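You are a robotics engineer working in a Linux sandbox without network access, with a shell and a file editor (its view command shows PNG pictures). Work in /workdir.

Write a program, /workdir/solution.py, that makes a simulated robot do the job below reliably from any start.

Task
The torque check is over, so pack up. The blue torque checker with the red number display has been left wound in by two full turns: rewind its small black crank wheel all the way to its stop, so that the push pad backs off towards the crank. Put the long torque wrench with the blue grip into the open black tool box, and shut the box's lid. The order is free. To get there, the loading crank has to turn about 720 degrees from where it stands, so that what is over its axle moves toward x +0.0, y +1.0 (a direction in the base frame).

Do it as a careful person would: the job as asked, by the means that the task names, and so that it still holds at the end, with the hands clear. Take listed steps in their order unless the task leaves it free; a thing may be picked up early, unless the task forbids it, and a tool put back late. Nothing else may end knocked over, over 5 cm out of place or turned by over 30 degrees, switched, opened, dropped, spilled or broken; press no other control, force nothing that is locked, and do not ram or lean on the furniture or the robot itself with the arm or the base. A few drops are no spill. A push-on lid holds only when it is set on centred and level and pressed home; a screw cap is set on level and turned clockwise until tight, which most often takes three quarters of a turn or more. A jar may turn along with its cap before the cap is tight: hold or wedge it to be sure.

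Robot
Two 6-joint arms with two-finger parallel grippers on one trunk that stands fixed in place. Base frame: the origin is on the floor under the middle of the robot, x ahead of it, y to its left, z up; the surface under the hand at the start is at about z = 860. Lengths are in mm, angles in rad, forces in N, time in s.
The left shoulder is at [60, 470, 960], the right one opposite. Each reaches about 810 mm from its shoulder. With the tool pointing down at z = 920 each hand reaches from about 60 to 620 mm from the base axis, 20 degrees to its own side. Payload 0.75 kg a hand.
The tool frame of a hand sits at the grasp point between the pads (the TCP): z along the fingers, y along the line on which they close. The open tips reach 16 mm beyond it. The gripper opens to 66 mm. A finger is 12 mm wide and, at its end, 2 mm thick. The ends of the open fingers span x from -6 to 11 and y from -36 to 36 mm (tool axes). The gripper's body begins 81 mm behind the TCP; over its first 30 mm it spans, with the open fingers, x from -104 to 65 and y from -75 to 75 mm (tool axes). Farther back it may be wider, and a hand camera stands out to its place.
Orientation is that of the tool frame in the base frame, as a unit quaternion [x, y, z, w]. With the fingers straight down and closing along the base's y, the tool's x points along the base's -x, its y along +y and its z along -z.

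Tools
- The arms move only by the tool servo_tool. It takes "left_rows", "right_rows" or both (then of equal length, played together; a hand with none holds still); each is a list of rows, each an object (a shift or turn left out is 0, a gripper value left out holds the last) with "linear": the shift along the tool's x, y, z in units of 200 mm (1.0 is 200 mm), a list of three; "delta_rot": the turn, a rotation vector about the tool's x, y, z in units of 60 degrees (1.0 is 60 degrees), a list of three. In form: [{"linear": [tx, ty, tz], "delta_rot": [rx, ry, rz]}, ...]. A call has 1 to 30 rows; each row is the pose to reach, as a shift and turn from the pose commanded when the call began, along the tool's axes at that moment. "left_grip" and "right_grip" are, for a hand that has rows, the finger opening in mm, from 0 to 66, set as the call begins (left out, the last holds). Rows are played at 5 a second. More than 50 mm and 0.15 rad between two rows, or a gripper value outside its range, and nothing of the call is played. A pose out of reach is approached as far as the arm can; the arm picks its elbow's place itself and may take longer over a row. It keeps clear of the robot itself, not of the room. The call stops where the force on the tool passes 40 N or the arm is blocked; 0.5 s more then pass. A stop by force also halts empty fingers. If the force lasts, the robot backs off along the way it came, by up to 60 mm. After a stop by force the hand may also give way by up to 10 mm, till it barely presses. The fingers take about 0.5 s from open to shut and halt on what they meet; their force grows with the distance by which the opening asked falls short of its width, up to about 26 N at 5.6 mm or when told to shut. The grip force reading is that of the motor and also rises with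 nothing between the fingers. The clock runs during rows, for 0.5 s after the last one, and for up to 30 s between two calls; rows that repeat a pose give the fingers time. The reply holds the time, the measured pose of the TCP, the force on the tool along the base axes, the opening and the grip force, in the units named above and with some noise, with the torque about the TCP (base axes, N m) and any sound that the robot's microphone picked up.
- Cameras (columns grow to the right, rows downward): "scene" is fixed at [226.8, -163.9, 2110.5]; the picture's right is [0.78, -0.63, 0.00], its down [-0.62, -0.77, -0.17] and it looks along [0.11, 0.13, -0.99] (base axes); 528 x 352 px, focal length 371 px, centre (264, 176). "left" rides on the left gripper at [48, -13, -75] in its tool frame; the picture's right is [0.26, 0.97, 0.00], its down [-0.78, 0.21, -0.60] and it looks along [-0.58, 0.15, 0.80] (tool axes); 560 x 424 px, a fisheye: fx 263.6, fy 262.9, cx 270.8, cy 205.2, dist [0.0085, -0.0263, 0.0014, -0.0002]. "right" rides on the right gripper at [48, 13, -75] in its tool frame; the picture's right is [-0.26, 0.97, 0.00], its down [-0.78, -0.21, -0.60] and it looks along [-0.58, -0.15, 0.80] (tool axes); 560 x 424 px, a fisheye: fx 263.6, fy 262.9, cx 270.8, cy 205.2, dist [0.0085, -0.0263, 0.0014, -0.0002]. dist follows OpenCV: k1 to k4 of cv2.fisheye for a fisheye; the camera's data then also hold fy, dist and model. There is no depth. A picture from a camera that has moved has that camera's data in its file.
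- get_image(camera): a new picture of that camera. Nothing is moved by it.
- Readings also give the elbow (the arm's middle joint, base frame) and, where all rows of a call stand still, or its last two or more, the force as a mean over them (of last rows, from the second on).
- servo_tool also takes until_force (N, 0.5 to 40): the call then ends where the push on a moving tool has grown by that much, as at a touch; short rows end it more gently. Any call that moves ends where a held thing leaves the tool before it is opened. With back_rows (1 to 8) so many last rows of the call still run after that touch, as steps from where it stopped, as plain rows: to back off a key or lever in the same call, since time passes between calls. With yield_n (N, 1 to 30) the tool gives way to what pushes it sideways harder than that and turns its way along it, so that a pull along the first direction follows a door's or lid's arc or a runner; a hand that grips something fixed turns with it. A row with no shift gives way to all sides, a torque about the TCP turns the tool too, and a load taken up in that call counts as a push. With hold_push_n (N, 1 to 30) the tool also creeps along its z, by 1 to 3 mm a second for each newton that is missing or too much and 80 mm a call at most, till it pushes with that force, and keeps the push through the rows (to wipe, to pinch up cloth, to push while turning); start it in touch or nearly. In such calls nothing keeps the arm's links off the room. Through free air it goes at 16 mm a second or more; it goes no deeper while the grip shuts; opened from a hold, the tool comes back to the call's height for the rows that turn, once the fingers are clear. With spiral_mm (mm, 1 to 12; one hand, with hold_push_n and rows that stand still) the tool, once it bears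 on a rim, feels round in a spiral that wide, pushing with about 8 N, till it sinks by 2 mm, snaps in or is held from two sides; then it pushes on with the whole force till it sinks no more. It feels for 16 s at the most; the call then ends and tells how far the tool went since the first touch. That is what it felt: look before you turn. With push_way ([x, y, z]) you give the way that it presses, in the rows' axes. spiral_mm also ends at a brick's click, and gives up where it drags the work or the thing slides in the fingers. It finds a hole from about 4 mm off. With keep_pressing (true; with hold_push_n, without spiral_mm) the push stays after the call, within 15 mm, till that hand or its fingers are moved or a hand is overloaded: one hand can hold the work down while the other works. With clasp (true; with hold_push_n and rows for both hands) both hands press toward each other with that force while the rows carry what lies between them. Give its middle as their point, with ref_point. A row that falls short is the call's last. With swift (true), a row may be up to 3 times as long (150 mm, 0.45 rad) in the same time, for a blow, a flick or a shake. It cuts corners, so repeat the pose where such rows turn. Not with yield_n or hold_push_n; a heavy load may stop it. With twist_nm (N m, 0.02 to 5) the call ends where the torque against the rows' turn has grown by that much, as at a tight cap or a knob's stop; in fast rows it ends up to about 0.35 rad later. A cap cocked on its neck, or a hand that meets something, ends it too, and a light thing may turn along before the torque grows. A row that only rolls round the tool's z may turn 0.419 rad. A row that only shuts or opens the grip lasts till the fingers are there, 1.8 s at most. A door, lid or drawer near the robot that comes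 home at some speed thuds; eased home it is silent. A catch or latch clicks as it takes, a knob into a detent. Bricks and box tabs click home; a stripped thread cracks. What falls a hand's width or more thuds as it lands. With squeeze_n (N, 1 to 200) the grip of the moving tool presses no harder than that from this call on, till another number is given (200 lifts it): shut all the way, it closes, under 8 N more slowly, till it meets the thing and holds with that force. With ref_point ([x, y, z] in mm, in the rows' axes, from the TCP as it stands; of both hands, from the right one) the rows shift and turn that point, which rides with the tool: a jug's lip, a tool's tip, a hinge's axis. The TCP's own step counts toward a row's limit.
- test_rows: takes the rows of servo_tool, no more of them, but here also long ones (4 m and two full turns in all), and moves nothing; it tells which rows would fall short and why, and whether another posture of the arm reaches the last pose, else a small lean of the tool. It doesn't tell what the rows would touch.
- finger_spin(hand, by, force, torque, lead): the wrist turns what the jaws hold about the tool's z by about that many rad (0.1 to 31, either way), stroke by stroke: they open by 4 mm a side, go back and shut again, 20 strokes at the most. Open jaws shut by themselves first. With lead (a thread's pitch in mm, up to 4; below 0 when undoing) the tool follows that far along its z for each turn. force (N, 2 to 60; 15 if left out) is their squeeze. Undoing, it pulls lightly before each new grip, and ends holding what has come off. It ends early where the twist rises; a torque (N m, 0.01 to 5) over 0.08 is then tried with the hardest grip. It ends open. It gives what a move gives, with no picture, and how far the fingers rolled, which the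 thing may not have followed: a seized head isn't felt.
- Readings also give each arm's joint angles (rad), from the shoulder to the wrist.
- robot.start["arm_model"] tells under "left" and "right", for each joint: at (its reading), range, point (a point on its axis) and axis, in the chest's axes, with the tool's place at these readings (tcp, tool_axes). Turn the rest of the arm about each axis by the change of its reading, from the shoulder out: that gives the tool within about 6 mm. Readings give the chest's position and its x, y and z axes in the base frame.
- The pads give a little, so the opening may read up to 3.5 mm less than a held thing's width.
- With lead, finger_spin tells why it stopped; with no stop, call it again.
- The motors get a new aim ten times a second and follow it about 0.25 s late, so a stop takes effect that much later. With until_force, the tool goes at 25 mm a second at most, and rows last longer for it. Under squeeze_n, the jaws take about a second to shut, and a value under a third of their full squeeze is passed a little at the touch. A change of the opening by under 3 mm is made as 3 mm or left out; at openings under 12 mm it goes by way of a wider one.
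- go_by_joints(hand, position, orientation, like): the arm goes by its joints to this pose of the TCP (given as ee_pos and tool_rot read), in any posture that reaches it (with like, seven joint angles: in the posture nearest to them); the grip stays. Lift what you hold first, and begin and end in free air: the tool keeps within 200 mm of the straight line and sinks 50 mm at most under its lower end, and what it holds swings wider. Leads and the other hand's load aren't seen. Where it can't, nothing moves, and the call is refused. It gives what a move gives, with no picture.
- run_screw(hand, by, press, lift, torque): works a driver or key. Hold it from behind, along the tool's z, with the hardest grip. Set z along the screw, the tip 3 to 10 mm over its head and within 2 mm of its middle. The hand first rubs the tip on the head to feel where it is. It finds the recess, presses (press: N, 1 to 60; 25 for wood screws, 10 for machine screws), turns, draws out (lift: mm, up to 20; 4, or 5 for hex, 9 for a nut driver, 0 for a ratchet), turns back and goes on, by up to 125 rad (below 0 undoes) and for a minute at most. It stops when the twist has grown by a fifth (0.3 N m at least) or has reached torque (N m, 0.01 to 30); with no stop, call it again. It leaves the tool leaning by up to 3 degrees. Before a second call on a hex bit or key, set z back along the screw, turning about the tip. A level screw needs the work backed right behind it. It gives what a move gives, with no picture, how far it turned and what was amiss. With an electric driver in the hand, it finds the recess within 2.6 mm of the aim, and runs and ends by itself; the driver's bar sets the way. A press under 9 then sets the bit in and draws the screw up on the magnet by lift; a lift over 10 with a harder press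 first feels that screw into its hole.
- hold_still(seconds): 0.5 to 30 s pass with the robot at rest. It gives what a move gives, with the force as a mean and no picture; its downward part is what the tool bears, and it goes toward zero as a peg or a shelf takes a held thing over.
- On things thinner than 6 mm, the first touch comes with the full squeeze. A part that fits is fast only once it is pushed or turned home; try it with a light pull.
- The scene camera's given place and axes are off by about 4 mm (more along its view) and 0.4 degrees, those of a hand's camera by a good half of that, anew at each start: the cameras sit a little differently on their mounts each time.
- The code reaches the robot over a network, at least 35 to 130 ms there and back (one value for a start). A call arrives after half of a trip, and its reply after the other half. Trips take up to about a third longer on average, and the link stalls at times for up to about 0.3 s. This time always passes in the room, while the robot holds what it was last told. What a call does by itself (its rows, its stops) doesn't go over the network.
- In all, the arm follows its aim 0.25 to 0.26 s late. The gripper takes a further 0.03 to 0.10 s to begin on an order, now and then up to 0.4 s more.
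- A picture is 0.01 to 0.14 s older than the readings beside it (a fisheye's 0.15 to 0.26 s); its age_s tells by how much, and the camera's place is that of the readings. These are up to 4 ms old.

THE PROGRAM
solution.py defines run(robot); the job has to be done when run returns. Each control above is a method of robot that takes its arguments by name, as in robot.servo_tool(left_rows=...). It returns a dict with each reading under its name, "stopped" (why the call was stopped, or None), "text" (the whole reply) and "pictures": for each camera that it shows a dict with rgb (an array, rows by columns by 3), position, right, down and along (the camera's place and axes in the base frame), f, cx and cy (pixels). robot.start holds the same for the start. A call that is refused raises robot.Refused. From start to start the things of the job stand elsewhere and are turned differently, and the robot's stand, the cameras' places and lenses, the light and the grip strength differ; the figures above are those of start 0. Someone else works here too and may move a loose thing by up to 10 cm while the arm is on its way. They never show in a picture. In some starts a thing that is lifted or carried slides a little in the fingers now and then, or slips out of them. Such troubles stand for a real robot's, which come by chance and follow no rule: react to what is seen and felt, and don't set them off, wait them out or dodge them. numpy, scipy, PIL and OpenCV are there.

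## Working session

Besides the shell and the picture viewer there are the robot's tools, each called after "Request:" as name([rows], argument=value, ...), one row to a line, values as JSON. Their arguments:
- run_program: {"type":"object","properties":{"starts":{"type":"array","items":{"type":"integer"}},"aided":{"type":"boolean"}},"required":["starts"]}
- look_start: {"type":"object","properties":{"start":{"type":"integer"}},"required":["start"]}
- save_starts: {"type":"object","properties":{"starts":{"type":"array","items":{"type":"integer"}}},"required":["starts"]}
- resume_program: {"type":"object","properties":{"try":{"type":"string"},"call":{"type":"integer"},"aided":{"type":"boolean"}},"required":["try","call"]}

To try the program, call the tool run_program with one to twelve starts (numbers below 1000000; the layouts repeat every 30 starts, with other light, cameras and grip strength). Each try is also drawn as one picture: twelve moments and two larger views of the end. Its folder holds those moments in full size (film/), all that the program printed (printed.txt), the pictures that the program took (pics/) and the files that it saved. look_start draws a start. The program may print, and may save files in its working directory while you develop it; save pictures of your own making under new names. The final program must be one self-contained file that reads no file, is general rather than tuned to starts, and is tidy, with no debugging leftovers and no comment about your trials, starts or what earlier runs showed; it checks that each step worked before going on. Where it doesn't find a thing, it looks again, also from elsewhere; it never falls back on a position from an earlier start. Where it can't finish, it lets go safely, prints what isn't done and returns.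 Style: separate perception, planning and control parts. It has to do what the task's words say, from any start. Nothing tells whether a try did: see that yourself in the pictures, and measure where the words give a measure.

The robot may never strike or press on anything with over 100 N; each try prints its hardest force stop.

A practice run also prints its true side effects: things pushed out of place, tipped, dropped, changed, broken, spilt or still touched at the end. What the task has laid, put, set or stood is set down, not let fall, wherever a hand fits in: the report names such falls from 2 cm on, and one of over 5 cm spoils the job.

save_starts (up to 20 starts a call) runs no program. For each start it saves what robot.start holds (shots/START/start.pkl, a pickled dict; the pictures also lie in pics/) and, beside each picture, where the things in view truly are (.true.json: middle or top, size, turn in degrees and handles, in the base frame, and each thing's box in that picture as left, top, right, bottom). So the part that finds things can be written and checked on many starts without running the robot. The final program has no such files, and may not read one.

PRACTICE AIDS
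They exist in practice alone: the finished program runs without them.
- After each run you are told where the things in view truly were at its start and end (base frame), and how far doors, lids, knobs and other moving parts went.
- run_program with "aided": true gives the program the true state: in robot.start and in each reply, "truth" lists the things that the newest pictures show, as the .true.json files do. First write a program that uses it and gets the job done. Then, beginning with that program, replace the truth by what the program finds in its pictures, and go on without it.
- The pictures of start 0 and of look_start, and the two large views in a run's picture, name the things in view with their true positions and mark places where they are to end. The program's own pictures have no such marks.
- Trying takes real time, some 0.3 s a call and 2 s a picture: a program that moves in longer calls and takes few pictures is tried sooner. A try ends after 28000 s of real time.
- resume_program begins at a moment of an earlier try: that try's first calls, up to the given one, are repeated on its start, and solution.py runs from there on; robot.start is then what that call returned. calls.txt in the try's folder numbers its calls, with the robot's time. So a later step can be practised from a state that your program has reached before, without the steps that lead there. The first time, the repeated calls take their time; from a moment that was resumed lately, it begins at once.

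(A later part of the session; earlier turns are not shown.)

Request:
run_program(starts=[150,151,152,153,154,156,157,158,160,161,162,163], aided=true)

```text
start 150: the program ran to its end; ended at 427 s after 223 calls; force stops 0; side effects: none; picture: runs/043_start150/film.png
truly, at the start (base frame, mm): loading crank middle [458.0, 370.0, 919.0], turned to 720.0 degrees (shut 0.0, open 1080.0); torque wrench middle [414.0, -419.0, 873.0], turned 0.0 degrees; tool box middle [447.0, -216.0, 921.0], turned -18.0 degrees; tool box lid middle [502.0, -50.0, 1077.0], turned to 105.0 degrees (shut 0.0, open 105.0); tool battery middle [500.0, -559.0, 892.0], turned -90.0 degrees; torque checker push pad middle [574.0, 370.0, 919.0], slid to -0.0 (shut 0.0, open 26.0); red rag middle [403.0, -751.0, 861.0], its own corners [[274.0, -688.0, 861.0], [336.0, -875.0, 862.0], [525.0, -813.0, 861.0], [463.0, -626.0, 861.0]], 100% lying open
truly, at the end (base frame, mm): loading crank middle [458.0, 370.0, 919.0], turned to -0.0 degrees (shut 0.0, open 1080.0); tool box middle [447.0, -216.0, 922.0], turned -18.0 degrees; tool box lid middle [447.0, -217.0, 1027.0], turned to -0.0 degrees (shut 0.0, open 105.0); torque checker screw nut middle [518.0, 370.0, 919.0], slid to -0.0 (shut -1.0, open 37.0); tool battery middle [500.0, -559.0, 892.0], turned -90.0 degrees; torque checker push pad middle [550.0, 370.0, 919.0], slid to -0.0 (shut 0.0, open 26.0); red rag middle [403.0, -751.0, 861.0], its own corners [[274.0, -688.0, 861.0], [336.0, -875.0, 862.0], [525.0, -813.0, 861.0], [463.0, -626.0, 861.0]], 100% lying open
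truly, parts that move: loading crank turns from 0 (shut) to 1080 (open) degrees: 720 at the start, -0 to 720 on the way, -0 at the end; tool box lid turns from 0 (shut) to 105 (open) degrees: 105 at the start, -0 to 105 on the way, -0 at the end; torque checker push pad slides from 0 (shut) to 26 (open) mm: -0 at the start, -0 to -0 on the way, -0 at the end; thirty millimetre black bolt drawer slides from 0 (shut) to 126 (open) mm: 0 at the start, 0 to 0 on the way, 0 at the end; twelve millimetre black bolt drawer slides from 0 (shut) to 126 (open) mm: 0 at the start, 0 to 0 on the way, 0 at the end; thirty-five millimetre black bolt drawer slides from 0 (shut) to 126 (open) mm: 0 at the start, 0 to 0 on the way, 0 at the end; sixteen millimetre black bolt drawer slides from 0 (shut) to 126 (open) mm: 0 at the start, 0 to 0 on the way, 0 at the end; twelve millimetre brass bolt drawer slides from 0 (shut) to 126 (open) mm: 0 at the start, 0 to 0 on the way, 0 at the end
All done.

start 151: the program ran to its end; ended at 499 s after 252 calls; force stops 0; side effects: none; picture: runs/043_start151/film.png
truly, at the start (base frame, mm): loading crank middle [508.0, 420.0, 919.0], turned to 720.0 degrees (shut 0.0, open 1080.0); torque wrench middle [424.0, -356.0, 873.0], turned 167.0 degrees; tool box middle [421.0, -66.0, 921.0], turned -74.0 degrees; tool box lid middle [589.0, -18.0, 1077.0], turned to 105.0 degrees (shut 0.0, open 105.0); tool battery middle [550.0, -466.0, 892.0], turned -90.0 degrees; torque checker push pad middle [624.0, 420.0, 919.0], slid to -0.0 (shut 0.0, open 26.0); red rag middle [453.0, -701.0, 861.0], its own corners [[324.0, -638.0, 861.0], [386.0, -825.0, 862.0], [575.0, -763.0, 861.0], [513.0, -576.0, 861.0]],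 100% lying open
truly, at the end (base frame, mm): loading crank middle [508.0, 420.0, 919.0], turned to 0.0 degrees (shut 0.0, open 1080.0); torque wrench middle [424.0, -75.0, 877.0], turned -72.0 degrees; tool box middle [421.0, -66.0, 922.0], turned -74.0 degrees; tool box lid middle [420.0, -66.0, 1027.0], turned to -0.0 degrees (shut 0.0, open 105.0); torque checker screw nut middle [569.0, 420.0, 919.0], slid to 0.0 (shut -1.0, open 37.0); tool battery middle [550.0, -466.0, 892.0], turned -90.0 degrees; torque checker push pad middle [600.0, 420.0, 919.0], slid to -0.0 (shut 0.0, open 26.0); red rag middle [453.0, -701.0, 861.0], its own corners [[324.0, -638.0, 861.0], [386.0, -825.0, 862.0], [575.0, -763.0, 861.0], [513.0, -576.0, 861.0]], 100% lying open
truly, parts that move: loading crank turns from 0 (shut) to 1080 (open) degrees: 720 at the start, -0 to 720 on the way, 0 at the end; tool box lid turns from 0 (shut) to 105 (open) degrees: 105 at the start, -0 to 105 on the way, -0 at the end; torque checker push pad slides from 0 (shut) to 26 (open) mm: -0 at the start, -0 to -0 on the way, -0 at the end; thirty millimetre black bolt drawer slides from 0 (shut) to 126 (open) mm: 0 at the start, 0 to 0 on the way, 0 at the end; twelve millimetre black bolt drawer slides from 0 (shut) to 126 (open) mm: 0 at the start, 0 to 0 on the way, 0 at the end; thirty-five millimetre black bolt drawer slides from 0 (shut) to 126 (open) mm: 0 at the start, 0 to 0 on the way, 0 at the end; twelve millimetre brass bolt drawer slides from 0 (shut) to 126 (open) mm: 0 at the start, 0 to 0 on the way, 0 at the end; sixteen millimetre black bolt drawer slides from 0 (shut) to 126 (open) mm: 0 at the start, 0 to 0 on the way, 0 at the end
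Trouble: the wrench is not where it was
All done.

start 152: the program ran to its end; ended at 464 s after 223 calls; force stops 0; side effects: none; picture: runs/043_start152/film.png
truly, at the start (base frame, mm): loading crank middle [508.0, 420.0, 919.0], turned to 720.0 degrees (shut 0.0, open 1080.0); torque wrench middle [420.0, -245.0, 871.0], turned 0.0 degrees; tool box middle [406.0, 97.0, 921.0], turned 85.0 degrees; tool box lid middle [232.0, 111.0, 1077.0], turned to 105.0 degrees (shut 0.0, open 105.0); tool battery middle [550.0, -347.0, 892.0], turned -90.0 degrees; torque checker push pad middle [624.0, 420.0, 919.0], slid to -0.0 (shut 0.0, open 26.0); red rag middle [453.0, -701.0, 861.0], its own corners [[324.0, -638.0, 861.0], [386.0, -825.0, 862.0], [575.0, -763.0, 861.0], [513.0, -576.0, 861.0]], 100% lying open
truly, at the end (base frame, mm): loading crank middle [508.0, 420.0, 919.0], turned to -0.0 degrees (shut 0.0, open 1080.0); tool box middle [406.0, 97.0, 922.0], turned 85.0 degrees; tool box lid middle [407.0, 97.0, 1027.0], turned to -0.0 degrees (shut 0.0, open 105.0); torque checker screw nut middle [568.0, 420.0, 919.0], slid to -0.0 (shut -1.0, open 37.0); torque checker push pad middle [600.0, 420.0, 919.0], slid to -0.0 (shut 0.0, open 26.0); tool battery middle [550.0, -347.0, 892.0], turned -90.0 degrees; red rag middle [453.0, -701.0, 861.0], its own corners [[324.0, -638.0, 861.0], [386.0, -825.0, 862.0], [575.0, -763.0, 861.0], [513.0, -576.0, 861.0]], 100% lying open
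truly, parts that move: loading crank turns from 0 (shut) to 1080 (open) degrees: 720 at the start, -0 to 720 on the way, -0 at the end; tool box lid turns from 0 (shut) to 105 (open) degrees: 105 at the start, -0 to 105 on the way, -0 at the end; torque checker push pad slides from 0 (shut) to 26 (open) mm: -0 at the start, -0 to -0 on the way, -0 at the end; battery charger power switch turns from 0 (shut) to 90 (open) degrees: 0 at the start, 0 to 0 on the way, 0 at the end; thirty millimetre black bolt drawer slides from 0 (shut) to 126 (open) mm: 0 at the start, 0 to 0 on the way, 0 at the end; twelve millimetre black bolt drawer slides from 0 (shut) to 126 (open) mm: 0 at the start, 0 to 0 on the way, 0 at the end; twelve millimetre brass bolt drawer slides from 0 (shut) to 126 (open) mm: 0 at the start, 0 to 0 on the way, 0 at the end; sixteen millimetre brass bolt drawer slides from 0 (shut) to 126 (open) mm: 0 at the start, 0 to 0 on the way, 0 at the end
All done.

start 153: the program ran to its end; ended at 575 s after 274 calls; force stops 0; side effects: none; picture: runs/043_start153/film.png
truly, at the start (base frame, mm): loading crank middle [458.0, 470.0, 919.0], turned to 720.0 degrees (shut 0.0, open 1080.0); torque wrench middle [400.0, -204.0, 873.0], turned 177.0 degrees; tool box middle [329.0, 70.0, 921.0], turned -90.0 degrees; tool box lid middle [504.0, 70.0, 1077.0], turned to 105.0 degrees (shut 0.0, open 105.0); tool battery middle [464.0, -350.0, 892.0], turned -90.0 degrees; red rag middle [403.0, -651.0, 861.0], its own corners [[274.0, -588.0, 861.0], [336.0, -775.0, 862.0], [525.0, -713.0, 861.0], [463.0, -526.0, 861.0]], 100% lying open; torque checker push pad middle [574.0, 470.0, 919.0], slid to -0.0 (shut 0.0, open 26.0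)
truly, at the end (base frame, mm): loading crank middle [458.0, 470.0, 919.0], turned to 0.0 degrees (shut 0.0, open 1080.0); torque wrench middle [335.0, 64.0, 877.0], turned -91.0 degrees; tool box middle [329.0, 70.0, 922.0], turned -90.0 degrees; tool box lid middle [328.0, 70.0, 1027.0], turned to -0.0 degrees (shut 0.0, open 105.0); torque checker screw nut middle [519.0, 470.0, 919.0], slid to 0.0 (shut -1.0, open 37.0); tool battery middle [464.0, -350.0, 892.0], turned -90.0 degrees; torque checker push pad middle [550.0, 470.0, 919.0], slid to -0.0 (shut 0.0, open 26.0); red rag middle [403.0, -651.0, 861.0], its own corners [[274.0, -588.0, 861.0], [336.0, -775.0, 862.0], [525.0, -713.0, 861.0], [463.0, -526.0, 861.0]], 100% lying open
truly, parts that move: loading crank turns from 0 (shut) to 1080 (open) degrees: 720 at the start, -0 to 720 on the way, 0 at the end; tool box lid turns from 0 (shut) to 105 (open) degrees: 105 at the start, -0 to 105 on the way, -0 at the end; torque checker push pad slides from 0 (shut) to 26 (open) mm: -0 at the start, -0 to -0 on the way, -0 at the end; battery charger power switch turns from 0 (shut) to 90 (open) degrees: 0 at the start, 0 to 0 on the way, 0 at the end; thirty millimetre black bolt drawer slides from 0 (shut) to 126 (open) mm: 0 at the start, 0 to 0 on the way, 0 at the end; twelve millimetre black bolt drawer slides from 0 (shut) to 126 (open) mm: 0 at the start, 0 to 0 on the way, 0 at the end; twelve millimetre brass bolt drawer slides from 0 (shut) to 126 (open) mm: 0 at the start, 0 to 0 on the way, 0 at the end; thirty millimetre stainless bolt drawer slides from 0 (shut) to 126 (open) mm: 0 at the start, 0 to 0 on the way, 0 at the end
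Trouble: the wrench is not where it was
All done.

start 154: the program ran to its end; ended at 623 s after 346 calls; force stops 0; side effects: none; picture: runs/043_start154/film.png
truly, at the start (base frame, mm): loading crank middle [558.0, 270.0, 919.0], turned to 720.0 degrees (shut 0.0, open 1080.0); torque wrench middle [472.0, -353.0, 873.0], turned 179.0 degrees; tool box middle [440.0, 9.0, 921.0], turned 91.0 degrees; tool box lid middle [265.0, 6.0, 1077.0], turned to 105.0 degrees (shut 0.0, open 105.0); tool battery middle [600.0, -476.0, 892.0], turned -90.0 degrees
truly, at the end (base frame, mm): loading crank middle [558.0, 270.0, 919.0], turned to 0.0 degrees (shut 0.0, open 1080.0); torque wrench middle [443.0, 1.0, 877.0], turned -90.0 degrees; tool box middle [440.0, 9.0, 922.0], turned 91.0 degrees; tool box lid middle [441.0, 9.0, 1027.0], turned to -0.0 degrees (shut 0.0, open 105.0); tool battery middle [600.0, -476.0, 892.0], turned -90.0 degrees; torque checker screw nut middle [619.0, 270.0, 919.0], slid to 0.0 (shut -1.0, open 37.0)
truly, parts that move: loading crank turns from 0 (shut) to 1080 (open) degrees: 720 at the start, -0 to 742.7 on the way, 0 at the end; tool box lid turns from 0 (shut) to 105 (open) degrees: 105 at the start, -0 to 105 on the way, -0 at the end; battery charger power switch turns from 0 (shut) to 90 (open) degrees: 0 at the start, 0 to 0 on the way, 0 at the end; thirty millimetre black bolt drawer slides from 0 (shut) to 126 (open) mm: 0 at the start, 0 to 0 on the way, 0 at the end; twelve millimetre brass bolt drawer slides from 0 (shut) to 126 (open) mm: 0 at the start, 0 to 0 on the way, 0 at the end; torque checker push pad slides from 0 (shut) to 26 (open) mm: -0 at the start, -0 to -0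 on the way, -0 at the end; torque checker screw nut slides from -1 (shut) to 37 (open) mm: 10.8 at the start, -0 to 10.8 on the way, 0 at the end
Trouble: the right arm was stopped: stopped in row 10 (right hand): the held thing left the tool; the commanded pose is now the measured one
All done.

start 156: the program ran to its end; ended at 477 s after 234 calls; force stops 0; side effects: none; picture: runs/043_start156/film.png
truly, at the start (base frame, mm): loading crank middle [508.0, 420.0, 919.0], turned to 720.0 degrees (shut 0.0, open 1080.0); torque wrench middle [480.0, -184.0, 873.0], turned -176.0 degrees; tool box middle [404.0, 151.0, 921.0], turned -101.0 degrees; tool box lid middle [575.0, 118.0, 1077.0], turned to 105.0 degrees (shut 0.0, open 105.0); torque checker push pad middle [624.0, 420.0, 919.0], slid to -0.0 (shut 0.0, open 26.0); red rag middle [453.0, -701.0, 861.0], its own corners [[324.0, -638.0, 861.0], [386.0, -825.0, 862.0], [575.0, -763.0, 861.0], [513.0, -576.0, 861.0]], 100% lying open; tool battery middle [550.0, -281.0, 892.0], turned -90.0 degrees
truly, at the end (base frame, mm): loading crank middle [508.0, 420.0, 919.0], turned to -0.0 degrees (shut 0.0, open 1080.0); tool box middle [404.0, 151.0, 922.0], turned -101.0 degrees; tool box lid middle [403.0, 151.0, 1027.0], turned to -0.0 degrees (shut 0.0, open 105.0); torque checker screw nut middle [568.0, 420.0, 919.0], slid to -0.0 (shut -1.0, open 37.0); torque checker push pad middle [600.0, 420.0, 919.0], slid to -0.0 (shut 0.0, open 26.0); red rag middle [453.0, -701.0, 861.0], its own corners [[324.0, -638.0, 861.0], [386.0, -825.0, 862.0], [575.0, -763.0, 861.0], [513.0, -576.0, 861.0]], 100% lying open; tool battery middle [550.0, -281.0, 892.0], turned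 -90.0 degrees
truly, parts that move: loading crank turns from 0 (shut) to 1080 (open) degrees: 720 at the start, -0 to 720 on the way, -0 at the end; tool box lid turns from 0 (shut) to 105 (open) degrees: 105 at the start, -0 to 105 on the way, -0 at the end; torque checker push pad slides from 0 (shut) to 26 (open) mm: -0 at the start, -0 to -0 on the way, -0 at the end; thirty millimetre black bolt drawer slides from 0 (shut) to 126 (open) mm: 0 at the start, 0 to 0 on the way, 0 at the end; twelve millimetre black bolt drawer slides from 0 (shut) to 126 (open) mm: 0 at the start, 0 to 0 on the way, 0 at the end; twelve millimetre brass bolt drawer slides from 0 (shut) to 126 (open) mm: 0 at the start, 0 to 0 on the way, 0 at the end; thirty millimetre stainless bolt drawer slides from 0 (shut) to 126 (open) mm: 0 at the start, 0 to 0 on the way, 0 at the end; battery charger power switch turns from 0 (shut) to 90 (open) degrees: 0 at the start, 0 to 0 on the way, 0 at the end
All done.

start 157: the program ran to its end; ended at 518 s after 244 calls; force stops 0; side effects: none; picture: runs/043_start157/film.png
truly, at the start (base frame, mm): loading crank middle [508.0, 420.0, 919.0], turned to 720.0 degrees (shut 0.0, open 1080.0); torque wrench middle [465.0, -382.0, 873.0], turned 166.0 degrees; tool box middle [395.0, -60.0, 921.0], turned -97.0 degrees; tool box lid middle [568.0, -81.0, 1077.0], turned to 105.0 degrees (shut 0.0, open 105.0); tool battery middle [550.0, -490.0, 892.0], turned -90.0 degrees; torque checker push pad middle [624.0, 420.0, 919.0], slid to -0.0 (shut 0.0, open 26.0); red rag middle [453.0, -701.0, 861.0], its own corners [[324.0, -638.0, 861.0], [386.0, -825.0, 862.0], [575.0, -763.0, 861.0], [513.0, -576.0,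 861.0]], 100% lying open
truly, at the end (base frame, mm): loading crank middle [508.0, 420.0, 919.0], turned to -0.0 degrees (shut 0.0, open 1080.0); tool box middle [395.0, -60.0, 922.0], turned -97.0 degrees; tool box lid middle [394.0, -60.0, 1027.0], turned to -0.0 degrees (shut 0.0, open 105.0); torque checker screw nut middle [568.0, 420.0, 919.0], slid to -0.0 (shut -1.0, open 37.0); tool battery middle [550.0, -490.0, 892.0], turned -90.0 degrees; torque checker push pad middle [600.0, 420.0, 919.0], slid to -0.0 (shut 0.0, open 26.0); red rag middle [453.0, -701.0, 861.0], its own corners [[324.0, -638.0, 861.0], [386.0, -825.0, 862.0], [575.0, -763.0, 861.0], [513.0, -576.0, 861.0]], 100% lying open
truly, parts that move: loading crank turns from 0 (shut) to 1080 (open) degrees: 720 at the start, -0 to 720 on the way, -0 at the end; tool box lid turns from 0 (shut) to 105 (open) degrees: 105 at the start, -0 to 105 on the way, -0 at the end; torque checker push pad slides from 0 (shut) to 26 (open) mm: -0 at the start, -0 to -0 on the way, -0 at the end; thirty millimetre black bolt drawer slides from 0 (shut) to 126 (open) mm: 0 at the start, 0 to 0 on the way, 0 at the end; thirty-five millimetre black bolt drawer slides from 0 (shut) to 126 (open) mm: 0 at the start, 0 to 0 on the way, 0 at the end; twelve millimetre black bolt drawer slides from 0 (shut) to 126 (open) mm: 0 at the start, 0 to 0 on the way, 0 at the end; sixteen millimetre black bolt drawer slides from 0 (shut) to 126 (open) mm: 0 at the start, 0 to 0 on the way, 0 at the end; twelve millimetre brass bolt drawer slides from 0 (shut) to 126 (open) mm: 0 at the start, 0 to 0 on the way, 0 at the end
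Trouble: the wrench is not where it was
Trouble: the wrench is not where it was
All done.

start 158: the program ran to its end; ended at 509 s after 233 calls; force stops 0; side effects: none; picture: runs/043_start158/film.png
truly, at the start (base frame, mm): loading crank middle [558.0, 420.0, 919.0], turned to 720.0 degrees (shut 0.0, open 1080.0); torque wrench middle [536.0, -183.0, 873.0], turned 173.0 degrees; tool box middle [424.0, 110.0, 921.0], turned -88.0 degrees; tool box lid middle [598.0, 115.0, 1077.0], turned to 105.0 degrees (shut 0.0, open 105.0); red rag middle [503.0, -701.0, 861.0], its own corners [[374.0, -638.0, 861.0], [436.0, -825.0, 862.0], [625.0, -763.0, 861.0], [563.0, -576.0, 861.0]], 100% lying open; tool battery middle [600.0, -301.0, 892.0], turned -90.0 degrees; torque checker push pad middle [674.0, 420.0, 919.0], slid to -0.0 (shut 0.0, open 26.0)
truly, at the end (base frame, mm): loading crank middle [558.0, 420.0, 919.0], turned to -0.0 degrees (shut 0.0, open 1080.0); tool box middle [424.0, 110.0, 922.0], turned -88.0 degrees; tool box lid middle [423.0, 110.0, 1027.0], turned to -0.0 degrees (shut 0.0, open 105.0); torque checker screw nut middle [618.0, 420.0, 919.0], slid to -0.0 (shut -1.0, open 37.0); torque checker push pad middle [650.0, 420.0, 919.0], slid to -0.0 (shut 0.0, open 26.0); red rag middle [503.0, -701.0, 861.0], its own corners [[374.0, -638.0, 861.0], [436.0, -825.0, 862.0], [625.0, -763.0, 861.0], [563.0, -576.0, 861.0]], 100% lying open; tool battery middle [600.0, -301.0, 892.0], turned -90.0 degrees
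truly, parts that move: loading crank turns from 0 (shut) to 1080 (open) degrees: 720 at the start, -0 to 720 on the way, -0 at the end; tool box lid turns from 0 (shut) to 105 (open) degrees: 105 at the start, -0 to 105 on the way, -0 at the end; torque checker push pad slides from 0 (shut) to 26 (open) mm: -0 at the start, -0 to -0 on the way, -0 at the end; thirty millimetre black bolt drawer slides from 0 (shut) to 126 (open) mm: 0 at the start, 0 to 0 on the way, 0 at the end; twelve millimetre black bolt drawer slides from 0 (shut) to 126 (open) mm: 0 at the start, 0 to 0 on the way, 0 at the end; twelve millimetre brass bolt drawer slides from 0 (shut) to 126 (open) mm: 0 at the start, 0 to 0 on the way, 0 at the end; thirty millimetre stainless bolt drawer slides from 0 (shut) to 126 (open) mm: 0 at the start, 0 to 0 on the way, 0 at the end; battery charger power switch turns from 0 (shut) to 90 (open) degrees: 0 at the start, 0 to 0 on the way, 0 at the end
All done.

start 160: the program ran to its end; ended at 496 s after 223 calls; force stops 0; side effects: none; picture: runs/043_start160/film.png
truly, at the start (base frame, mm): loading crank middle [558.0, 370.0, 919.0], turned to 720.0 degrees (shut 0.0, open 1080.0); torque wrench middle [546.0, -415.0, 873.0], turned -175.0 degrees; tool box middle [470.0, -84.0, 921.0], turned 79.0 degrees; tool box lid middle [299.0, -50.0, 1077.0], turned to 105.0 degrees (shut 0.0, open 105.0); tool battery middle [600.0, -493.0, 892.0], turned -90.0 degrees
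truly, at the end (base frame, mm): loading crank middle [558.0, 370.0, 919.0], turned to 0.0 degrees (shut 0.0, open 1080.0); torque wrench middle [458.0, -79.0, 877.0], turned -104.0 degrees; tool box middle [470.0, -84.0, 922.0], turned 79.0 degrees; tool box lid middle [471.0, -84.0, 1027.0], turned to -0.0 degrees (shut 0.0, open 105.0); tool battery middle [600.0, -493.0, 892.0], turned -90.0 degrees; torque checker screw nut middle [619.0, 370.0, 919.0], slid to 0.0 (shut -1.0, open 37.0); torque checker push pad middle [650.0, 370.0, 919.0], slid to -0.0 (shut 0.0, open 26.0)
truly, parts that move: loading crank turns from 0 (shut) to 1080 (open) degrees: 720 at the start, -0 to 720 on the way, 0 at the end; tool box lid turns from 0 (shut) to 105 (open) degrees: 105 at the start, -0 to 105 on the way, -0 at the end; thirty millimetre black bolt drawer slides from 0 (shut) to 126 (open) mm: 0 at the start, 0 to 0 on the way, 0 at the end; twelve millimetre black bolt drawer slides from 0 (shut) to 126 (open) mm: 0 at the start, 0 to 0 on the way, 0 at the end; thirty-five millimetre black bolt drawer slides from 0 (shut) to 126 (open) mm: 0 at the start, 0 to 0 on the way, 0 at the end; sixteen millimetre black bolt drawer slides from 0 (shut) to 126 (open) mm: 0 at the start, 0 to 0 on the way, 0 at the end; twelve millimetre brass bolt drawer slides from 0 (shut) to 126 (open) mm: 0 at the start, 0 to 0 on the way, 0 at the end; sixteen millimetre brass bolt drawer slides from 0 (shut) to 126 (open) mm: 0 at the start, 0 to 0 on the way, 0 at the end
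All done.

start 161: the program ran to its end; ended at 792 s after 395 calls; force stops 0; side effects: none; picture: runs/043_start161/film.png
truly, at the start (base frame, mm): loading crank middle [458.0, 420.0, 919.0], turned to 720.0 degrees (shut 0.0, open 1080.0); torque wrench middle [399.0, -293.0, 873.0], turned 100.0 degrees; tool box middle [319.0, 112.0, 921.0], turned 89.0 degrees; tool box lid middle [144.0, 114.0, 1077.0], turned to 105.0 degrees (shut 0.0, open 105.0); torque checker push pad middle [574.0, 420.0, 919.0], slid to -0.0 (shut 0.0, open 26.0); red rag middle [403.0, -701.0, 861.0], its own corners [[274.0, -638.0, 861.0], [336.0, -825.0, 862.0], [525.0, -763.0, 861.0], [463.0, -576.0, 861.0]], 100% lying open
truly, at the end (base frame, mm): loading crank middle [458.0, 420.0, 919.0], turned to 0.0 degrees (shut 0.0, open 1080.0); torque wrench middle [322.0, 113.0, 877.0], turned 91.0 degrees; tool box middle [319.0, 112.0, 922.0], turned 89.0 degrees; tool box lid middle [318.0, 112.0, 1031.0], turned to 2.3 degrees (shut 0.0, open 105.0); torque checker screw nut middle [519.0, 420.0, 919.0], slid to 0.0 (shut -1.0, open 37.0); torque checker push pad middle [550.0, 420.0, 919.0], slid to -0.0 (shut 0.0, open 26.0); tool battery middle [500.0, -308.0, 892.0], turned -90.0 degrees; red rag middle [403.0, -701.0, 861.0], its own corners [[274.0, -638.0, 861.0], [336.0, -825.0, 862.0], [525.0, -763.0, 861.0], [463.0, -576.0, 861.0]], 100% lying open
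truly, parts that move: loading crank turns from 0 (shut) to 1080 (open) degrees: 720 at the start, -0 to 720 on the way, 0 at the end; tool box lid turns from 0 (shut) to 105 (open) degrees: 105 at the start, 2.3 to 105 on the way, 2.3 at the end; torque checker push pad slides from 0 (shut) to 26 (open) mm: -0 at the start, -0 to -0 on the way, -0 at the end; battery charger power switch turns from 0 (shut) to 90 (open) degrees: 0 at the start, 0 to 0 on the way, 0 at the end; thirty millimetre black bolt drawer slides from 0 (shut) to 126 (open) mm: 0 at the start, 0 to 0 on the way, 0 at the end; twelve millimetre black bolt drawer slides from 0 (shut) to 126 (open) mm: 0 at the start, 0 to 0 on the way, 0 at the end; twelve millimetre brass bolt drawer slides from 0 (shut) to 126 (open) mm: 0 at the start, 0 to 0 on the way, 0 at the end; thirty millimetre stainless bolt drawer slides from 0 (shut) to 126 (open) mm: 0 at the start, 0 to 0 on the way, 0 at the end
Trouble: the wrench is not where it was
Not done: the lid of the box is not shut and latched

start 162: the program ran to its end; ended at 523 s after 243 calls; force stops 0; side effects: none; picture: runs/043_start162/film.png
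truly, at the start (base frame, mm): loading crank middle [558.0, 420.0, 919.0], turned to 720.0 degrees (shut 0.0, open 1080.0); torque wrench middle [423.0, -383.0, 873.0], turned -94.0 degrees; tool box middle [414.0, 20.0, 921.0], turned -90.0 degrees; tool box lid middle [589.0, 20.0, 1077.0], turned to 105.0 degrees (shut 0.0, open 105.0); tool battery middle [549.0, -400.0, 892.0], turned -90.0 degrees; red rag middle [503.0, -701.0, 861.0], its own corners [[374.0, -638.0, 861.0], [436.0, -825.0, 862.0], [625.0, -763.0, 861.0], [563.0, -576.0, 861.0]], 100% lying open; torque checker push pad middle [674.0, 420.0, 919.0], slid to -0.0 (shut 0.0, open 26.0)
truly, at the end (base frame, mm): loading crank middle [558.0, 420.0, 919.0], turned to 0.0 degrees (shut 0.0, open 1080.0); tool box middle [414.0, 20.0, 922.0], turned -90.0 degrees; tool box lid middle [413.0, 20.0, 1027.0], turned to -0.0 degrees (shut 0.0, open 105.0); tool battery middle [549.0, -400.0, 892.0], turned -90.0 degrees; torque checker screw nut middle [619.0, 420.0, 919.0], slid to 0.0 (shut -1.0, open 37.0); torque checker push pad middle [650.0, 420.0, 919.0], slid to -0.0 (shut 0.0, open 26.0); red rag middle [503.0, -701.0, 861.0], its own corners [[374.0, -638.0, 861.0], [436.0, -825.0, 862.0], [625.0, -763.0, 861.0], [563.0, -576.0, 861.0]], 100% lying open
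truly, parts that move: loading crank turns from 0 (shut) to 1080 (open) degrees: 720 at the start, -0 to 720 on the way, 0 at the end; tool box lid turns from 0 (shut) to 105 (open) degrees: 105 at the start, -0 to 105 on the way, -0 at the end; torque checker push pad slides from 0 (shut) to 26 (open) mm: -0 at the start, -0 to -0 on the way, -0 at the end; battery charger power switch turns from 0 (shut) to 90 (open) degrees: 0 at the start, 0 to 0 on the way, 0 at the end; torque checker screw nut slides from -1 (shut) to 37 (open) mm: 9.4 at the start, -0 to 9.4 on the way, 0 at the end
All done.

start 163: the program ran to its end; ended at 455 s after 232 calls; force stops 0; side effects: none; picture: runs/043_start163/film.png
truly, at the start (base frame, mm): loading crank middle [508.0, 420.0, 919.0], turned to 720.0 degrees (shut 0.0, open 1080.0); torque wrench middle [456.0, -342.0, 873.0], turned 179.0 degrees; tool box middle [411.0, 2.0, 921.0], turned -86.0 degrees; tool box lid middle [585.0, 14.0, 1077.0], turned to 105.0 degrees (shut 0.0, open 105.0); tool battery middle [550.0, -451.0, 892.0], turned -90.0 degrees; torque checker push pad middle [624.0, 420.0, 919.0], slid to -0.0 (shut 0.0, open 26.0); red rag middle [453.0, -701.0, 861.0], its own corners [[324.0, -638.0, 861.0], [386.0, -825.0, 862.0], [575.0, -763.0, 861.0], [513.0, -576.0, 861.0]], 100% lying open
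truly, at the end (base frame, mm): loading crank middle [508.0, 420.0, 919.0], turned to -0.0 degrees (shut 0.0, open 1080.0); torque wrench middle [417.0, 4.0, 877.0], turned -88.0 degrees; tool box middle [411.0, 2.0, 922.0], turned -86.0 degrees; tool box lid middle [410.0, 2.0, 1027.0], turned to -0.0 degrees (shut 0.0, open 105.0); torque checker screw nut middle [568.0, 420.0, 919.0], slid to -0.0 (shut -1.0, open 37.0); tool battery middle [550.0, -451.0, 892.0], turned -90.0 degrees; torque checker push pad middle [600.0, 420.0, 919.0], slid to -0.0 (shut 0.0, open 26.0); red rag middle [453.0, -701.0, 861.0], its own corners [[324.0, -638.0, 861.0], [386.0, -825.0, 862.0], [575.0, -763.0, 861.0], [513.0, -576.0, 861.0]], 100% lying open
truly, parts that move: loading crank turns from 0 (shut) to 1080 (open) degrees: 720 at the start, -0 to 720 on the way, -0 at the end; tool box lid turns from 0 (shut) to 105 (open) degrees: 105 at the start, -0 to 105 on the way, -0 at the end; torque checker push pad slides from 0 (shut) to 26 (open) mm: -0 at the start, -0 to -0 on the way, -0 at the end; thirty millimetre black bolt drawer slides from 0 (shut) to 126 (open) mm: 0 at the start, 0 to 0 on the way, 0 at the end; twelve millimetre black bolt drawer slides from 0 (shut) to 126 (open) mm: 0 at the start, 0 to 0 on the way, 0 at the end; twelve millimetre brass bolt drawer slides from 0 (shut) to 126 (open) mm: 0 at the start, 0 to 0 on the way, 0 at the end; thirty-five millimetre black bolt drawer slides from 0 (shut) to 126 (open) mm: 0 at the start, 0 to 0 on the way, 0 at the end; sixteen millimetre black bolt drawer slides from 0 (shut) to 126 (open) mm: 0 at the start, 0 to 0 on the way, 0 at the end
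All done.
```

```bash
cd /workdir; grep -n '' runs/043_start161/log.txt | grep -n -i 'press\|tip\|Trouble' | cut -c1-260 | head -120
```

```text
12:12:!! Trouble: the wrench is not where it was
101:101:  # plan_tipping 15 left [[64.0, 120.0, 1112.0], [274.0, 119.0, 1147.0]] z[ 0.3 -0.  -1. ]
102:102:208 l tip>reach_for>grip 4 [ 292.8  470.2 1161.5] o0.0 F [-1 -2 -1] e1.40  W[322, 113, 877] 91/0 p0 B[319, 112] 89 L105.0
105:105:227 l tip 25 [ 272.4  116.3 1144.3] o0.0 F [ -8  15 -11] e0.92  W[322, 113, 877] 91/0 p0 B[319, 112] 89 L2.3
110:110:  # plan_pressing 21 left [[483.0, 245.0, 1090.0], [483.0, 245.0, 1052.0]] z[ 0.2 -0.1 -1. ]
111:111:241 l press>reach_for>grip 4 [ 295.8  470.  1159.4] o0.0 F [ 9 -1  5] e1.40  W[322, 113, 877] 91/0 p0 B[319, 112] 89 L2.3
114:114:253 l press>move 8 [ 484.3  243.8 1060.4] o0.0 F [10 -6  9] e0.93  W[322, 113, 877] 91/0 p0 B[319, 112] 89 L2.3
115:115:254 l press 3 [ 482.9  244.  1060.3] o0.0 F [ 20 -12   9] e0.96  W[322, 113, 877] 91/0 p0 B[319, 112] 89 L2.3
116:116:255 l press 1 [ 483.5  244.5 1057.5] o0.0 F [ 20 -11   9] e0.97  W[322, 113, 877] 91/0 p0 B[319, 112] 89 L2.3
117:117:255 l press 1 [ 482.9  244.7 1053.4] o0.0 F [ 21 -12   9] e0.99  W[322, 113, 877] 91/0 p0 B[319, 112] 89 L2.3
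118:118:256 l press 1 [ 483.1  244.6 1049.8] o0.0 F [ 19 -11   7] e1.00  W[322, 113, 877] 91/0 p0 B[319, 112] 89 L2.3
119:119:257 l press 1 [ 483.5  244.9 1045.3] o0.0 F [ 20 -11   7] e1.01  W[322, 113, 877] 91/0 p0 B[319, 112] 89 L2.3
120:120:258 l press 1 [ 483.   244.9 1040.5] o0.0 F [ 21 -10   7] e1.03  W[322, 113, 877] 91/0 p0 B[319, 112] 89 L2.3
121:121:258 l press 1 [ 483.4  244.8 1037.4] o0.0 F [ 20 -11   7] e1.04  W[322, 113, 877] 91/0 p0 B[319, 112] 89 L2.3
122:122:260 l press 1 [ 483.   245.1 1033.2] o0.0 F [ 19 -11   7] e1.06  W[322, 113, 877] 91/0 p0 B[319, 112] 89 L2.3
123:123:260 l press 1 [ 483.   245.2 1028.9] o0.0 F [ 19 -10   7] e1.07  W[322, 113, 877] 91/0 p0 B[319, 112] 89 L2.3
124:124:261 l press 1 [ 482.6  245.5 1025.3] o0.0 F [ 20 -11   6] e1.09  W[322, 113, 877] 91/0 p0 B[319, 112] 89 L2.3
125:125:262 l press 1 [ 482.8  245.2 1022.1] o0.0 F [ 19 -11   6] e1.10  W[322, 113, 877] 91/0 p0 B[319, 112] 89 L2.3
126:126:263 l press 1 [ 482.6  245.3 1018. ] o0.0 F [ 18 -10   6] e1.11  W[322, 113, 877] 91/0 p0 B[319, 112] 89 L2.3
127:127:264 l press 1 [ 482.6  245.4 1015.1] o0.0 F [ 19 -10   6] e1.12  W[322, 113, 877] 91/0 p0 B[319, 112] 89 L2.3
128:128:264 l press 1 [ 482.4  245.7 1011.5] o0.0 F [ 17 -10   4] e1.14  W[322, 113, 877] 91/0 p0 B[319, 112] 89 L2.3
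129:129:265 l press 1 [ 482.3  245.5 1007.5] o0.0 F [17 -9  5] e1.15  W[322, 113, 877] 91/0 p0 B[319, 112] 89 L2.3
130:130:266 l press 1 [ 481.9  246.  1004.6] o0.0 F [17 -9  5] e1.16  W[322, 113, 877] 91/0 p0 B[319, 112] 89 L2.3
131:131:266 l press 1 [482.  245.8 999.8] o0.0 F [15 -9  5] e1.18  W[322, 113, 877] 91/0 p0 B[319, 112] 89 L2.3
132:132:271 l press>move 19 [ 482.5  244.7 1088.4] o0.0 F [-20  10 -12] e0.85  W[322, 113, 877] 91/0 p0 B[319, 112] 89 L2.3
136:136:  # plan_pressing 21 left [[483.0, 246.0, 1090.0], [483.0, 246.0, 1052.0]] z[ 0.2 -0.1 -1. ]
137:137:282 l press>reach_for>grip 4 [ 294.9  469.7 1160.3] o0.0 F [8 0 5] e1.40  W[322, 113, 877] 91/0 p0 B[319, 112] 89 L2.3
140:140:294 l press>move 7 [ 482.9  243.3 1060.1] o0.0 F [11 -8  9] e0.94  W[322, 113, 877] 91/0 p0 B[319, 112] 89 L2.3
141:141:295 l press 3 [ 482.5  245.1 1060.9] o0.0 F [ 20 -12   8] e0.96  W[322, 113, 877] 91/0 p0 B[319, 112] 89 L2.3
142:142:296 l press 1 [ 482.6  245.5 1057.1] o0.0 F [ 20 -12   8] e0.98  W[322, 113, 877] 91/0 p0 B[319, 112] 89 L2.3
143:143:296 l press 1 [ 482.3  245.7 1053.1] o0.0 F [ 20 -12   8] e1.00  W[322, 113, 877] 91/0 p0 B[319, 112] 89 L2.3
144:144:297 l press 1 [ 482.3  245.6 1049.3] o0.0 F [ 20 -11   8] e1.01  W[322, 113, 877] 91/0 p0 B[319, 112] 89 L2.3
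145:145:298 l press 1 [ 481.9  246.1 1044.6] o0.0 F [ 21 -12   7] e1.03  W[322, 113, 877] 91/0 p0 B[319, 112] 89 L2.3
146:146:299 l press 1 [ 482.2  245.9 1041.5] o0.0 F [ 20 -11   7] e1.04  W[322, 113, 877] 91/0 p0 B[319, 112] 89 L2.3
147:147:300 l press 1 [ 482.1  245.9 1037.8] o0.0 F [ 19 -10   7] e1.06  W[322, 113, 877] 91/0 p0 B[319, 112] 89 L2.3
148:148:300 l press 1 [ 482.2  245.9 1034.1] o0.0 F [ 20 -11   7] e1.07  W[322, 113, 877] 91/0 p0 B[319, 112] 89 L2.3
149:149:301 l press 1 [ 481.9  245.9 1030. ] o0.0 F [ 18 -11   7] e1.08  W[322, 113, 877] 91/0 p0 B[319, 112] 89 L2.3
150:150:302 l press 1 [ 481.6  246.5 1025.2] o0.0 F [ 18 -11   6] e1.10  W[322, 113, 877] 91/0 p0 B[319, 112] 89 L2.3
151:151:303 l press 1 [ 481.8  246.3 1022.6] o0.0 F [ 19 -11   5] e1.11  W[322, 113, 877] 91/0 p0 B[319, 112] 89 L2.3
152:152:303 l press 1 [ 481.4  246.5 1018.6] o0.0 F [ 18 -11   6] e1.12  W[322, 113, 877] 91/0 p0 B[319, 112] 89 L2.3
153:153:304 l press 1 [ 481.2  246.9 1015.8] o0.0 F [16 -9  7] e1.14  W[322, 113, 877] 91/0 p0 B[319, 112] 89 L2.3
154:154:305 l press 1 [ 481.7  246.5 1012.6] o0.0 F [12 -6  6] e1.15  W[322, 113, 877] 91/0 p0 B[319, 112] 89 L2.3
155:155:306 l press 1 [ 481.1  247.  1007.7] o0.0 F [ 5 -3  7] e1.16  W[322, 113, 877] 91/0 p0 B[319, 112] 89 L2.3
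156:156:306 l press 1 [ 481.8  247.  1002.4] o0.0 F [2 0 6] e1.17  W[322, 113, 877] 91/0 p0 B[319, 112] 89 L2.3
157:157:307 l press 1 [481.5 247.4 998.5] o0.0 F [ 4 -2  7] e1.18  W[322, 113, 877] 91/0 p0 B[319, 112] 89 L2.3
158:158:312 l press>move 20 [ 481.8  246.1 1089.1] o0.0 F [-19  11 -12] e0.85  W[322, 113, 877] 91/0 p0 B[319, 112] 89 L2.3
162:162:  # plan_pressing 21 left [[483.0, 245.0, 1090.0], [483.0, 245.0, 1052.0]] z[ 0.2 -0.1 -1. ]
163:163:323 l press>reach_for>grip 4 [ 296.3  470.3 1160.4] o0.0 F [10 -1  6] e1.39  W[322, 113, 877] 91/0 p0 B[319, 112] 89 L2.3
166:166:334 l press>move 8 [ 483.5  244.3 1060.6] o0.0 F [11 -5  8] e0.94  W[322, 113, 877] 91/0 p0 B[319, 112] 89 L2.3
167:167:336 l press 3 [ 481.9  244.9 1060.9] o0.0 F [ 21 -13   9] e0.97  W[322, 113, 877] 91/0 p0 B[319, 112] 89 L2.3
168:168:336 l press 1 [ 482.   245.3 1057.5] o0.0 F [ 21 -12   8] e0.98  W[322, 113, 877] 91/0 p0 B[319, 112] 89 L2.3
169:169:337 l press 1 [ 481.8  245.2 1053.8] o0.0 F [ 21 -12   8] e1.00  W[322, 113, 877] 91/0 p0 B[319, 112] 89 L2.3
170:170:338 l press 1 [ 482.6  245.6 1050.1] o0.0 F [ 21 -11   8] e1.01  W[322, 113, 877] 91/0 p0 B[319, 112] 89 L2.3
171:171:339 l press 1 [ 482.1  245.9 1045.8] o0.0 F [ 20 -11   7] e1.03  W[322, 113, 877] 91/0 p0 B[319, 112] 89 L2.3
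172:172:339 l press 1 [ 482.2  245.8 1042. ] o0.0 F [ 19 -11   7] e1.04  W[322, 113, 877] 91/0 p0 B[319, 112] 89 L2.3
173:173:340 l press 1 [ 482.1  245.9 1038.6] o0.0 F [ 19 -11   8] e1.05  W[322, 113, 877] 91/0 p0 B[319, 112] 89 L2.3
174:174:341 l press 1 [ 481.8  246.  1034.4] o0.0 F [ 19 -11   6] e1.07  W[322, 113, 877] 91/0 p0 B[319, 112] 89 L2.3
175:175:342 l press 1 [ 482.   245.9 1030.5] o0.0 F [ 19 -10   6] e1.08  W[322, 113, 877] 91/0 p0 B[319, 112] 89 L2.3
176:176:343 l press 1 [ 481.7  246.2 1026.3] o0.0 F [ 20 -10   6] e1.10  W[322, 113, 877] 91/0 p0 B[319, 112] 89 L2.3
177:177:343 l press 1 [ 482.1  246.2 1023.7] o0.0 F [18 -9  6] e1.11  W[322, 113, 877] 91/0 p0 B[319, 112] 89 L2.3
178:178:344 l press 1 [ 481.8  246.6 1018.7] o0.0 F [10 -4  1] e1.12  W[322, 113, 877] 91/0 p0 B[319, 112] 89 L2.3
179:179:345 l press 1 [ 481.4  246.5 1015.4] o0.0 F [12 -7  6] e1.14  W[322, 113, 877] 91/0 p0 B[319, 112] 89 L2.3
180:180:346 l press 1 [ 480.9  246.2 1010.7] o0.0 F [ 4 -2  7] e1.15  W[322, 113, 877] 91/0 p0 B[319, 112] 89 L2.3
181:181:347 l press 1 [ 481.7  246.4 1005.2] o0.0 F [-1  1  3] e1.16  W[322, 113, 877] 91/0 p0 B[319, 112] 89 L2.3
182:182:347 l press 1 [ 481.6  246.2 1000.5] o0.0 F [ 7 -5  6] e1.17  W[322, 113, 877] 91/0 p0 B[319, 112] 89 L2.3
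183:183:348 l press 1 [481.1 246.4 998. ] o0.0 F [ 8 -6  7] e1.18  W[322, 113, 877] 91/0 p0 B[319, 112] 89 L2.3
184:184:353 l press>move 20 [ 481.9  245.8 1089. ] o0.0 F [-19   9 -12] e0.85  W[322, 113, 877] 91/0 p0 B[319, 112] 89 L2.3
188:188:  # plan_pressing 21 left [[483.0, 245.0, 1090.0], [483.0, 245.0, 1052.0]] z[ 0.2 -0.1 -1. ]
189:189:364 l press>reach_for>grip 4 [ 294.9  469.  1159.9] o0.0 F [9 0 6] e1.40  W[322, 113, 877] 91/0 p0 B[319, 112] 89 L2.3
192:192:377 l press>move 8 [ 482.5  243.6 1062.1] o0.0 F [ 9 -6  7] e0.94  W[322, 113, 877] 91/0 p0 B[319, 112] 89 L2.3
193:193:378 l press 3 [ 481.8  245.4 1061.5] o0.0 F [ 20 -12   8] e0.96  W[322, 113, 877] 91/0 p0 B[319, 112] 89 L2.3
194:194:379 l press 1 [ 482.   245.3 1057.2] o0.0 F [ 21 -11   8] e0.98  W[322, 113, 877] 91/0 p0 B[319, 112] 89 L2.3
195:195:380 l press 1 [ 482.   245.2 1053.7] o0.0 F [ 20 -12   8] e0.99  W[322, 113, 877] 91/0 p0 B[319, 112] 89 L2.3
196:196:381 l press 1 [ 481.7  245.5 1049.8] o0.0 F [ 20 -12   8] e1.01  W[322, 113, 877] 91/0 p0 B[319, 112] 89 L2.3
197:197:381 l press 1 [ 481.4  245.6 1046.4] o0.0 F [ 20 -12   7] e1.02  W[322, 113, 877] 91/0 p0 B[319, 112] 89 L2.3
198:198:382 l press 1 [ 481.8  245.7 1042.3] o0.0 F [ 20 -11   7] e1.04  W[322, 113, 877] 91/0 p0 B[319, 112] 89 L2.3
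199:199:383 l press 1 [ 481.4  246.1 1037.2] o0.0 F [ 20 -12   7] e1.06  W[322, 113, 877] 91/0 p0 B[319, 112] 89 L2.3
200:200:384 l press 1 [ 481.6  246.  1034.3] o0.0 F [ 20 -10   7] e1.07  W[322, 113, 877] 91/0 p0 B[319, 112] 89 L2.3
201:201:384 l press 1 [ 481.6  246.1 1030.6] o0.0 F [ 19 -10   7] e1.08  W[322, 113, 877] 91/0 p0 B[319, 112] 89 L2.3
202:202:385 l press 1 [ 481.3  246.3 1026.3] o0.0 F [ 19 -12   6] e1.10  W[322, 113, 877] 91/0 p0 B[319, 112] 89 L2.3
203:203:386 l press 1 [ 481.1  245.6 1023.4] o0.0 F [15 -9  6] e1.11  W[322, 113, 877] 91/0 p0 B[319, 112] 89 L2.3
204:204:387 l press 1 [ 481.6  245.6 1018.7] o0.0 F [11 -7  6] e1.13  W[322, 113, 877] 91/0 p0 B[319, 112] 89 L2.3
205:205:388 l press 1 [ 481.4  246.3 1015.2] o0.0 F [ 3 -2  8] e1.13  W[322, 113, 877] 91/0 p0 B[319, 112] 89 L2.3
206:206:388 l press 1 [ 481.8  246.1 1010.8] o0.0 F [ 3 -3  7] e1.14  W[322, 113, 877] 91/0 p0 B[319, 112] 89 L2.3
207:207:389 l press 1 [ 481.5  246.4 1007. ] o0.0 F [ 4 -1  7] e1.16  W[322, 113, 877] 91/0 p0 B[319, 112] 89 L2.3
208:208:390 l press 1 [ 481.5  246.3 1002.4] o0.0 F [ 3 -1  8] e1.17  W[322, 113, 877] 91/0 p0 B[319, 112] 89 L2.3
209:209:391 l press 1 [481.1 246.3 998.5] o0.0 F [4 0 7] e1.18  W[322, 113, 877] 91/0 p0 B[319, 112] 89 L2.3
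210:210:395 l press>move 20 [ 481.8  245.8 1089.7] o0.0 F [-18  11 -13] e0.85  W[322, 113, 877] 91/0 p0 B[319, 112] 89 L2.3
214:214:  # plan_pressing 21 left [[483.0, 245.0, 1090.0], [483.0, 245.0, 1052.0]] z[ 0.2 -0.1 -1. ]
215:215:407 l press>reach_for>grip 4 [ 294.   470.4 1160.2] o0.0 F [ 9 -1  7] e1.40  W[322, 113, 877] 91/0 p0 B[319, 112] 89 L2.3
218:218:419 l press>move 8 [ 482.3  243.  1060.3] o0.0 F [12 -8  9] e0.94  W[322, 113, 877] 91/0 p0 B[319, 112] 89 L2.3
219:219:421 l press 3 [ 481.3  244.5 1061.3] o0.0 F [ 20 -12   9] e0.96  W[322, 113, 877] 91/0 p0 B[319, 112] 89 L2.3
220:220:421 l press 1 [ 481.9  245.  1057.6] o0.0 F [ 21 -11   9] e0.98  W[322, 113, 877] 91/0 p0 B[319, 112] 89 L2.3
221:221:422 l press 1 [ 482.   244.9 1053.9] o0.0 F [ 21 -12   8] e0.99  W[322, 113, 877] 91/0 p0 B[319, 112] 89 L2.3
222:222:423 l press 1 [ 482.   245.1 1050.3] o0.0 F [ 20 -10   8] e1.01  W[322, 113, 877] 91/0 p0 B[319, 112] 89 L2.3
223:223:424 l press 1 [ 481.7  245.2 1046.2] o0.0 F [ 21 -11   7] e1.02  W[322, 113, 877] 91/0 p0 B[319, 112] 89 L2.3
224:224:424 l press 1 [ 482.1  244.9 1042.7] o0.0 F [ 19 -11   8] e1.03  W[322, 113, 877] 91/0 p0 B[319, 112] 89 L2.3
225:225:425 l press 1 [ 481.5  244.8 1039.2] o0.0 F [ 19 -11   7] e1.05  W[322, 113, 877] 91/0 p0 B[319, 112] 89 L2.3
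226:226:426 l press 1 [ 481.4  245.3 1034.3] o0.0 F [ 19 -11   6] e1.07  W[322, 113, 877] 91/0 p0 B[319, 112] 89 L2.3
227:227:427 l press 1 [ 481.8  245.4 1030.2] o0.0 F [ 20 -10   6] e1.08  W[322, 113, 877] 91/0 p0 B[319, 112] 89 L2.3
228:228:428 l press 1 [ 481.3  245.9 1026.9] o0.0 F [ 20 -11   6] e1.10  W[322, 113, 877] 91/0 p0 B[319, 112] 89 L2.3
229:229:428 l press 1 [ 481.1  245.7 1022.5] o0.0 F [ 6 -3  0] e1.11  W[322, 113, 877] 91/0 p0 B[319, 112] 89 L2.3
230:230:429 l press 1 [ 480.9  245.5 1019.5] o0.0 F [ 8 -5  7] e1.12  W[322, 113, 877] 91/0 p0 B[319, 112] 89 L2.3
231:231:430 l press 1 [ 480.5  245.4 1014. ] o0.0 F [ 4 -3  7] e1.14  W[322, 113, 877] 91/0 p0 B[319, 112] 89 L2.3
232:232:431 l press 1 [ 481.8  244.9 1011.7] o0.0 F [ 1 -1  6] e1.14  W[322, 113, 877] 91/0 p0 B[319, 112] 89 L2.3
233:233:432 l press 1 [ 480.7  245.5 1004.5] o0.0 F [ 6 -3  6] e1.16  W[322, 113, 877] 91/0 p0 B[319, 112] 89 L2.3
234:234:432 l press 1 [ 481.4  245.2 1003.5] o0.0 F [ 3 -2  6] e1.17  W[322, 113, 877] 91/0 p0 B[319, 112] 89 L2.3
235:235:433 l press 1 [480.5 245.5 998.9] o0.0 F [ 4 -2  7] e1.18  W[322, 113, 877] 91/0 p0 B[319, 112] 89 L2.3
236:236:438 l press>move 21 [ 481.2  245.  1089.4] o0.0 F [-20  10 -13] e0.85  W[322, 113, 877] 91/0 p0 B[319, 112] 89 L2.3
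240:240:  # plan_pressing 21 left [[483.0, 245.0, 1090.0], [483.0, 245.0, 1052.0]] z[ 0.2 -0.1 -1. ]
241:241:449 l press>reach_for>grip 4 [ 294.4  470.2 1161. ] o0.0 F [ 9 -1  6] e1.39  W[322, 113, 877] 91/0 p0 B[319, 112] 89 L2.3
244:244:462 l press>move 8 [ 482.2  243.5 1059.6] o0.0 F [12 -7  8] e0.95  W[322, 113, 877] 91/0 p0 B[319, 112] 89 L2.3
245:245:463 l press 3 [ 480.5  244.7 1061.4] o0.0 F [ 20 -12   8] e0.97  W[322, 113, 877] 91/0 p0 B[319, 112] 89 L2.3
246:246:464 l press 1 [ 480.8  245.4 1058.3] o0.0 F [ 20 -12   8] e0.98  W[322, 113, 877] 91/0 p0 B[319, 112] 89 L2.3
247:247:465 l press 1 [ 480.8  245.6 1053.9] o0.0 F [ 21 -11   7] e1.00  W[322, 113, 877] 91/0 p0 B[319, 112] 89 L2.3
248:248:466 l press 1 [ 480.3  245.6 1049.5] o0.0 F [ 20 -13   8] e1.02  W[322, 113, 877] 91/0 p0 B[319, 112] 89 L2.3
249:249:466 l press 1 [ 480.6  245.6 1046. ] o0.0 F [18 -9  7] e1.03  W[322, 113, 877] 91/0 p0 B[319, 112] 89 L2.3
250:250:467 l press 1 [ 480.9  245.7 1043.9] o0.0 F [12 -7  7] e1.04  W[322, 113, 877] 91/0 p0 B[319, 112] 89 L2.3
251:251:468 l press 1 [ 480.9  245.4 1036.9] o0.0 F [11 -6  7] e1.06  W[322, 113, 877] 91/0 p0 B[319, 112] 89 L2.3
252:252:469 l press 1 [ 480.9  245.3 1034.4] o0.0 F [ 7 -5  6] e1.08  W[322, 113, 877] 91/0 p0 B[319, 112] 89 L2.3
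```

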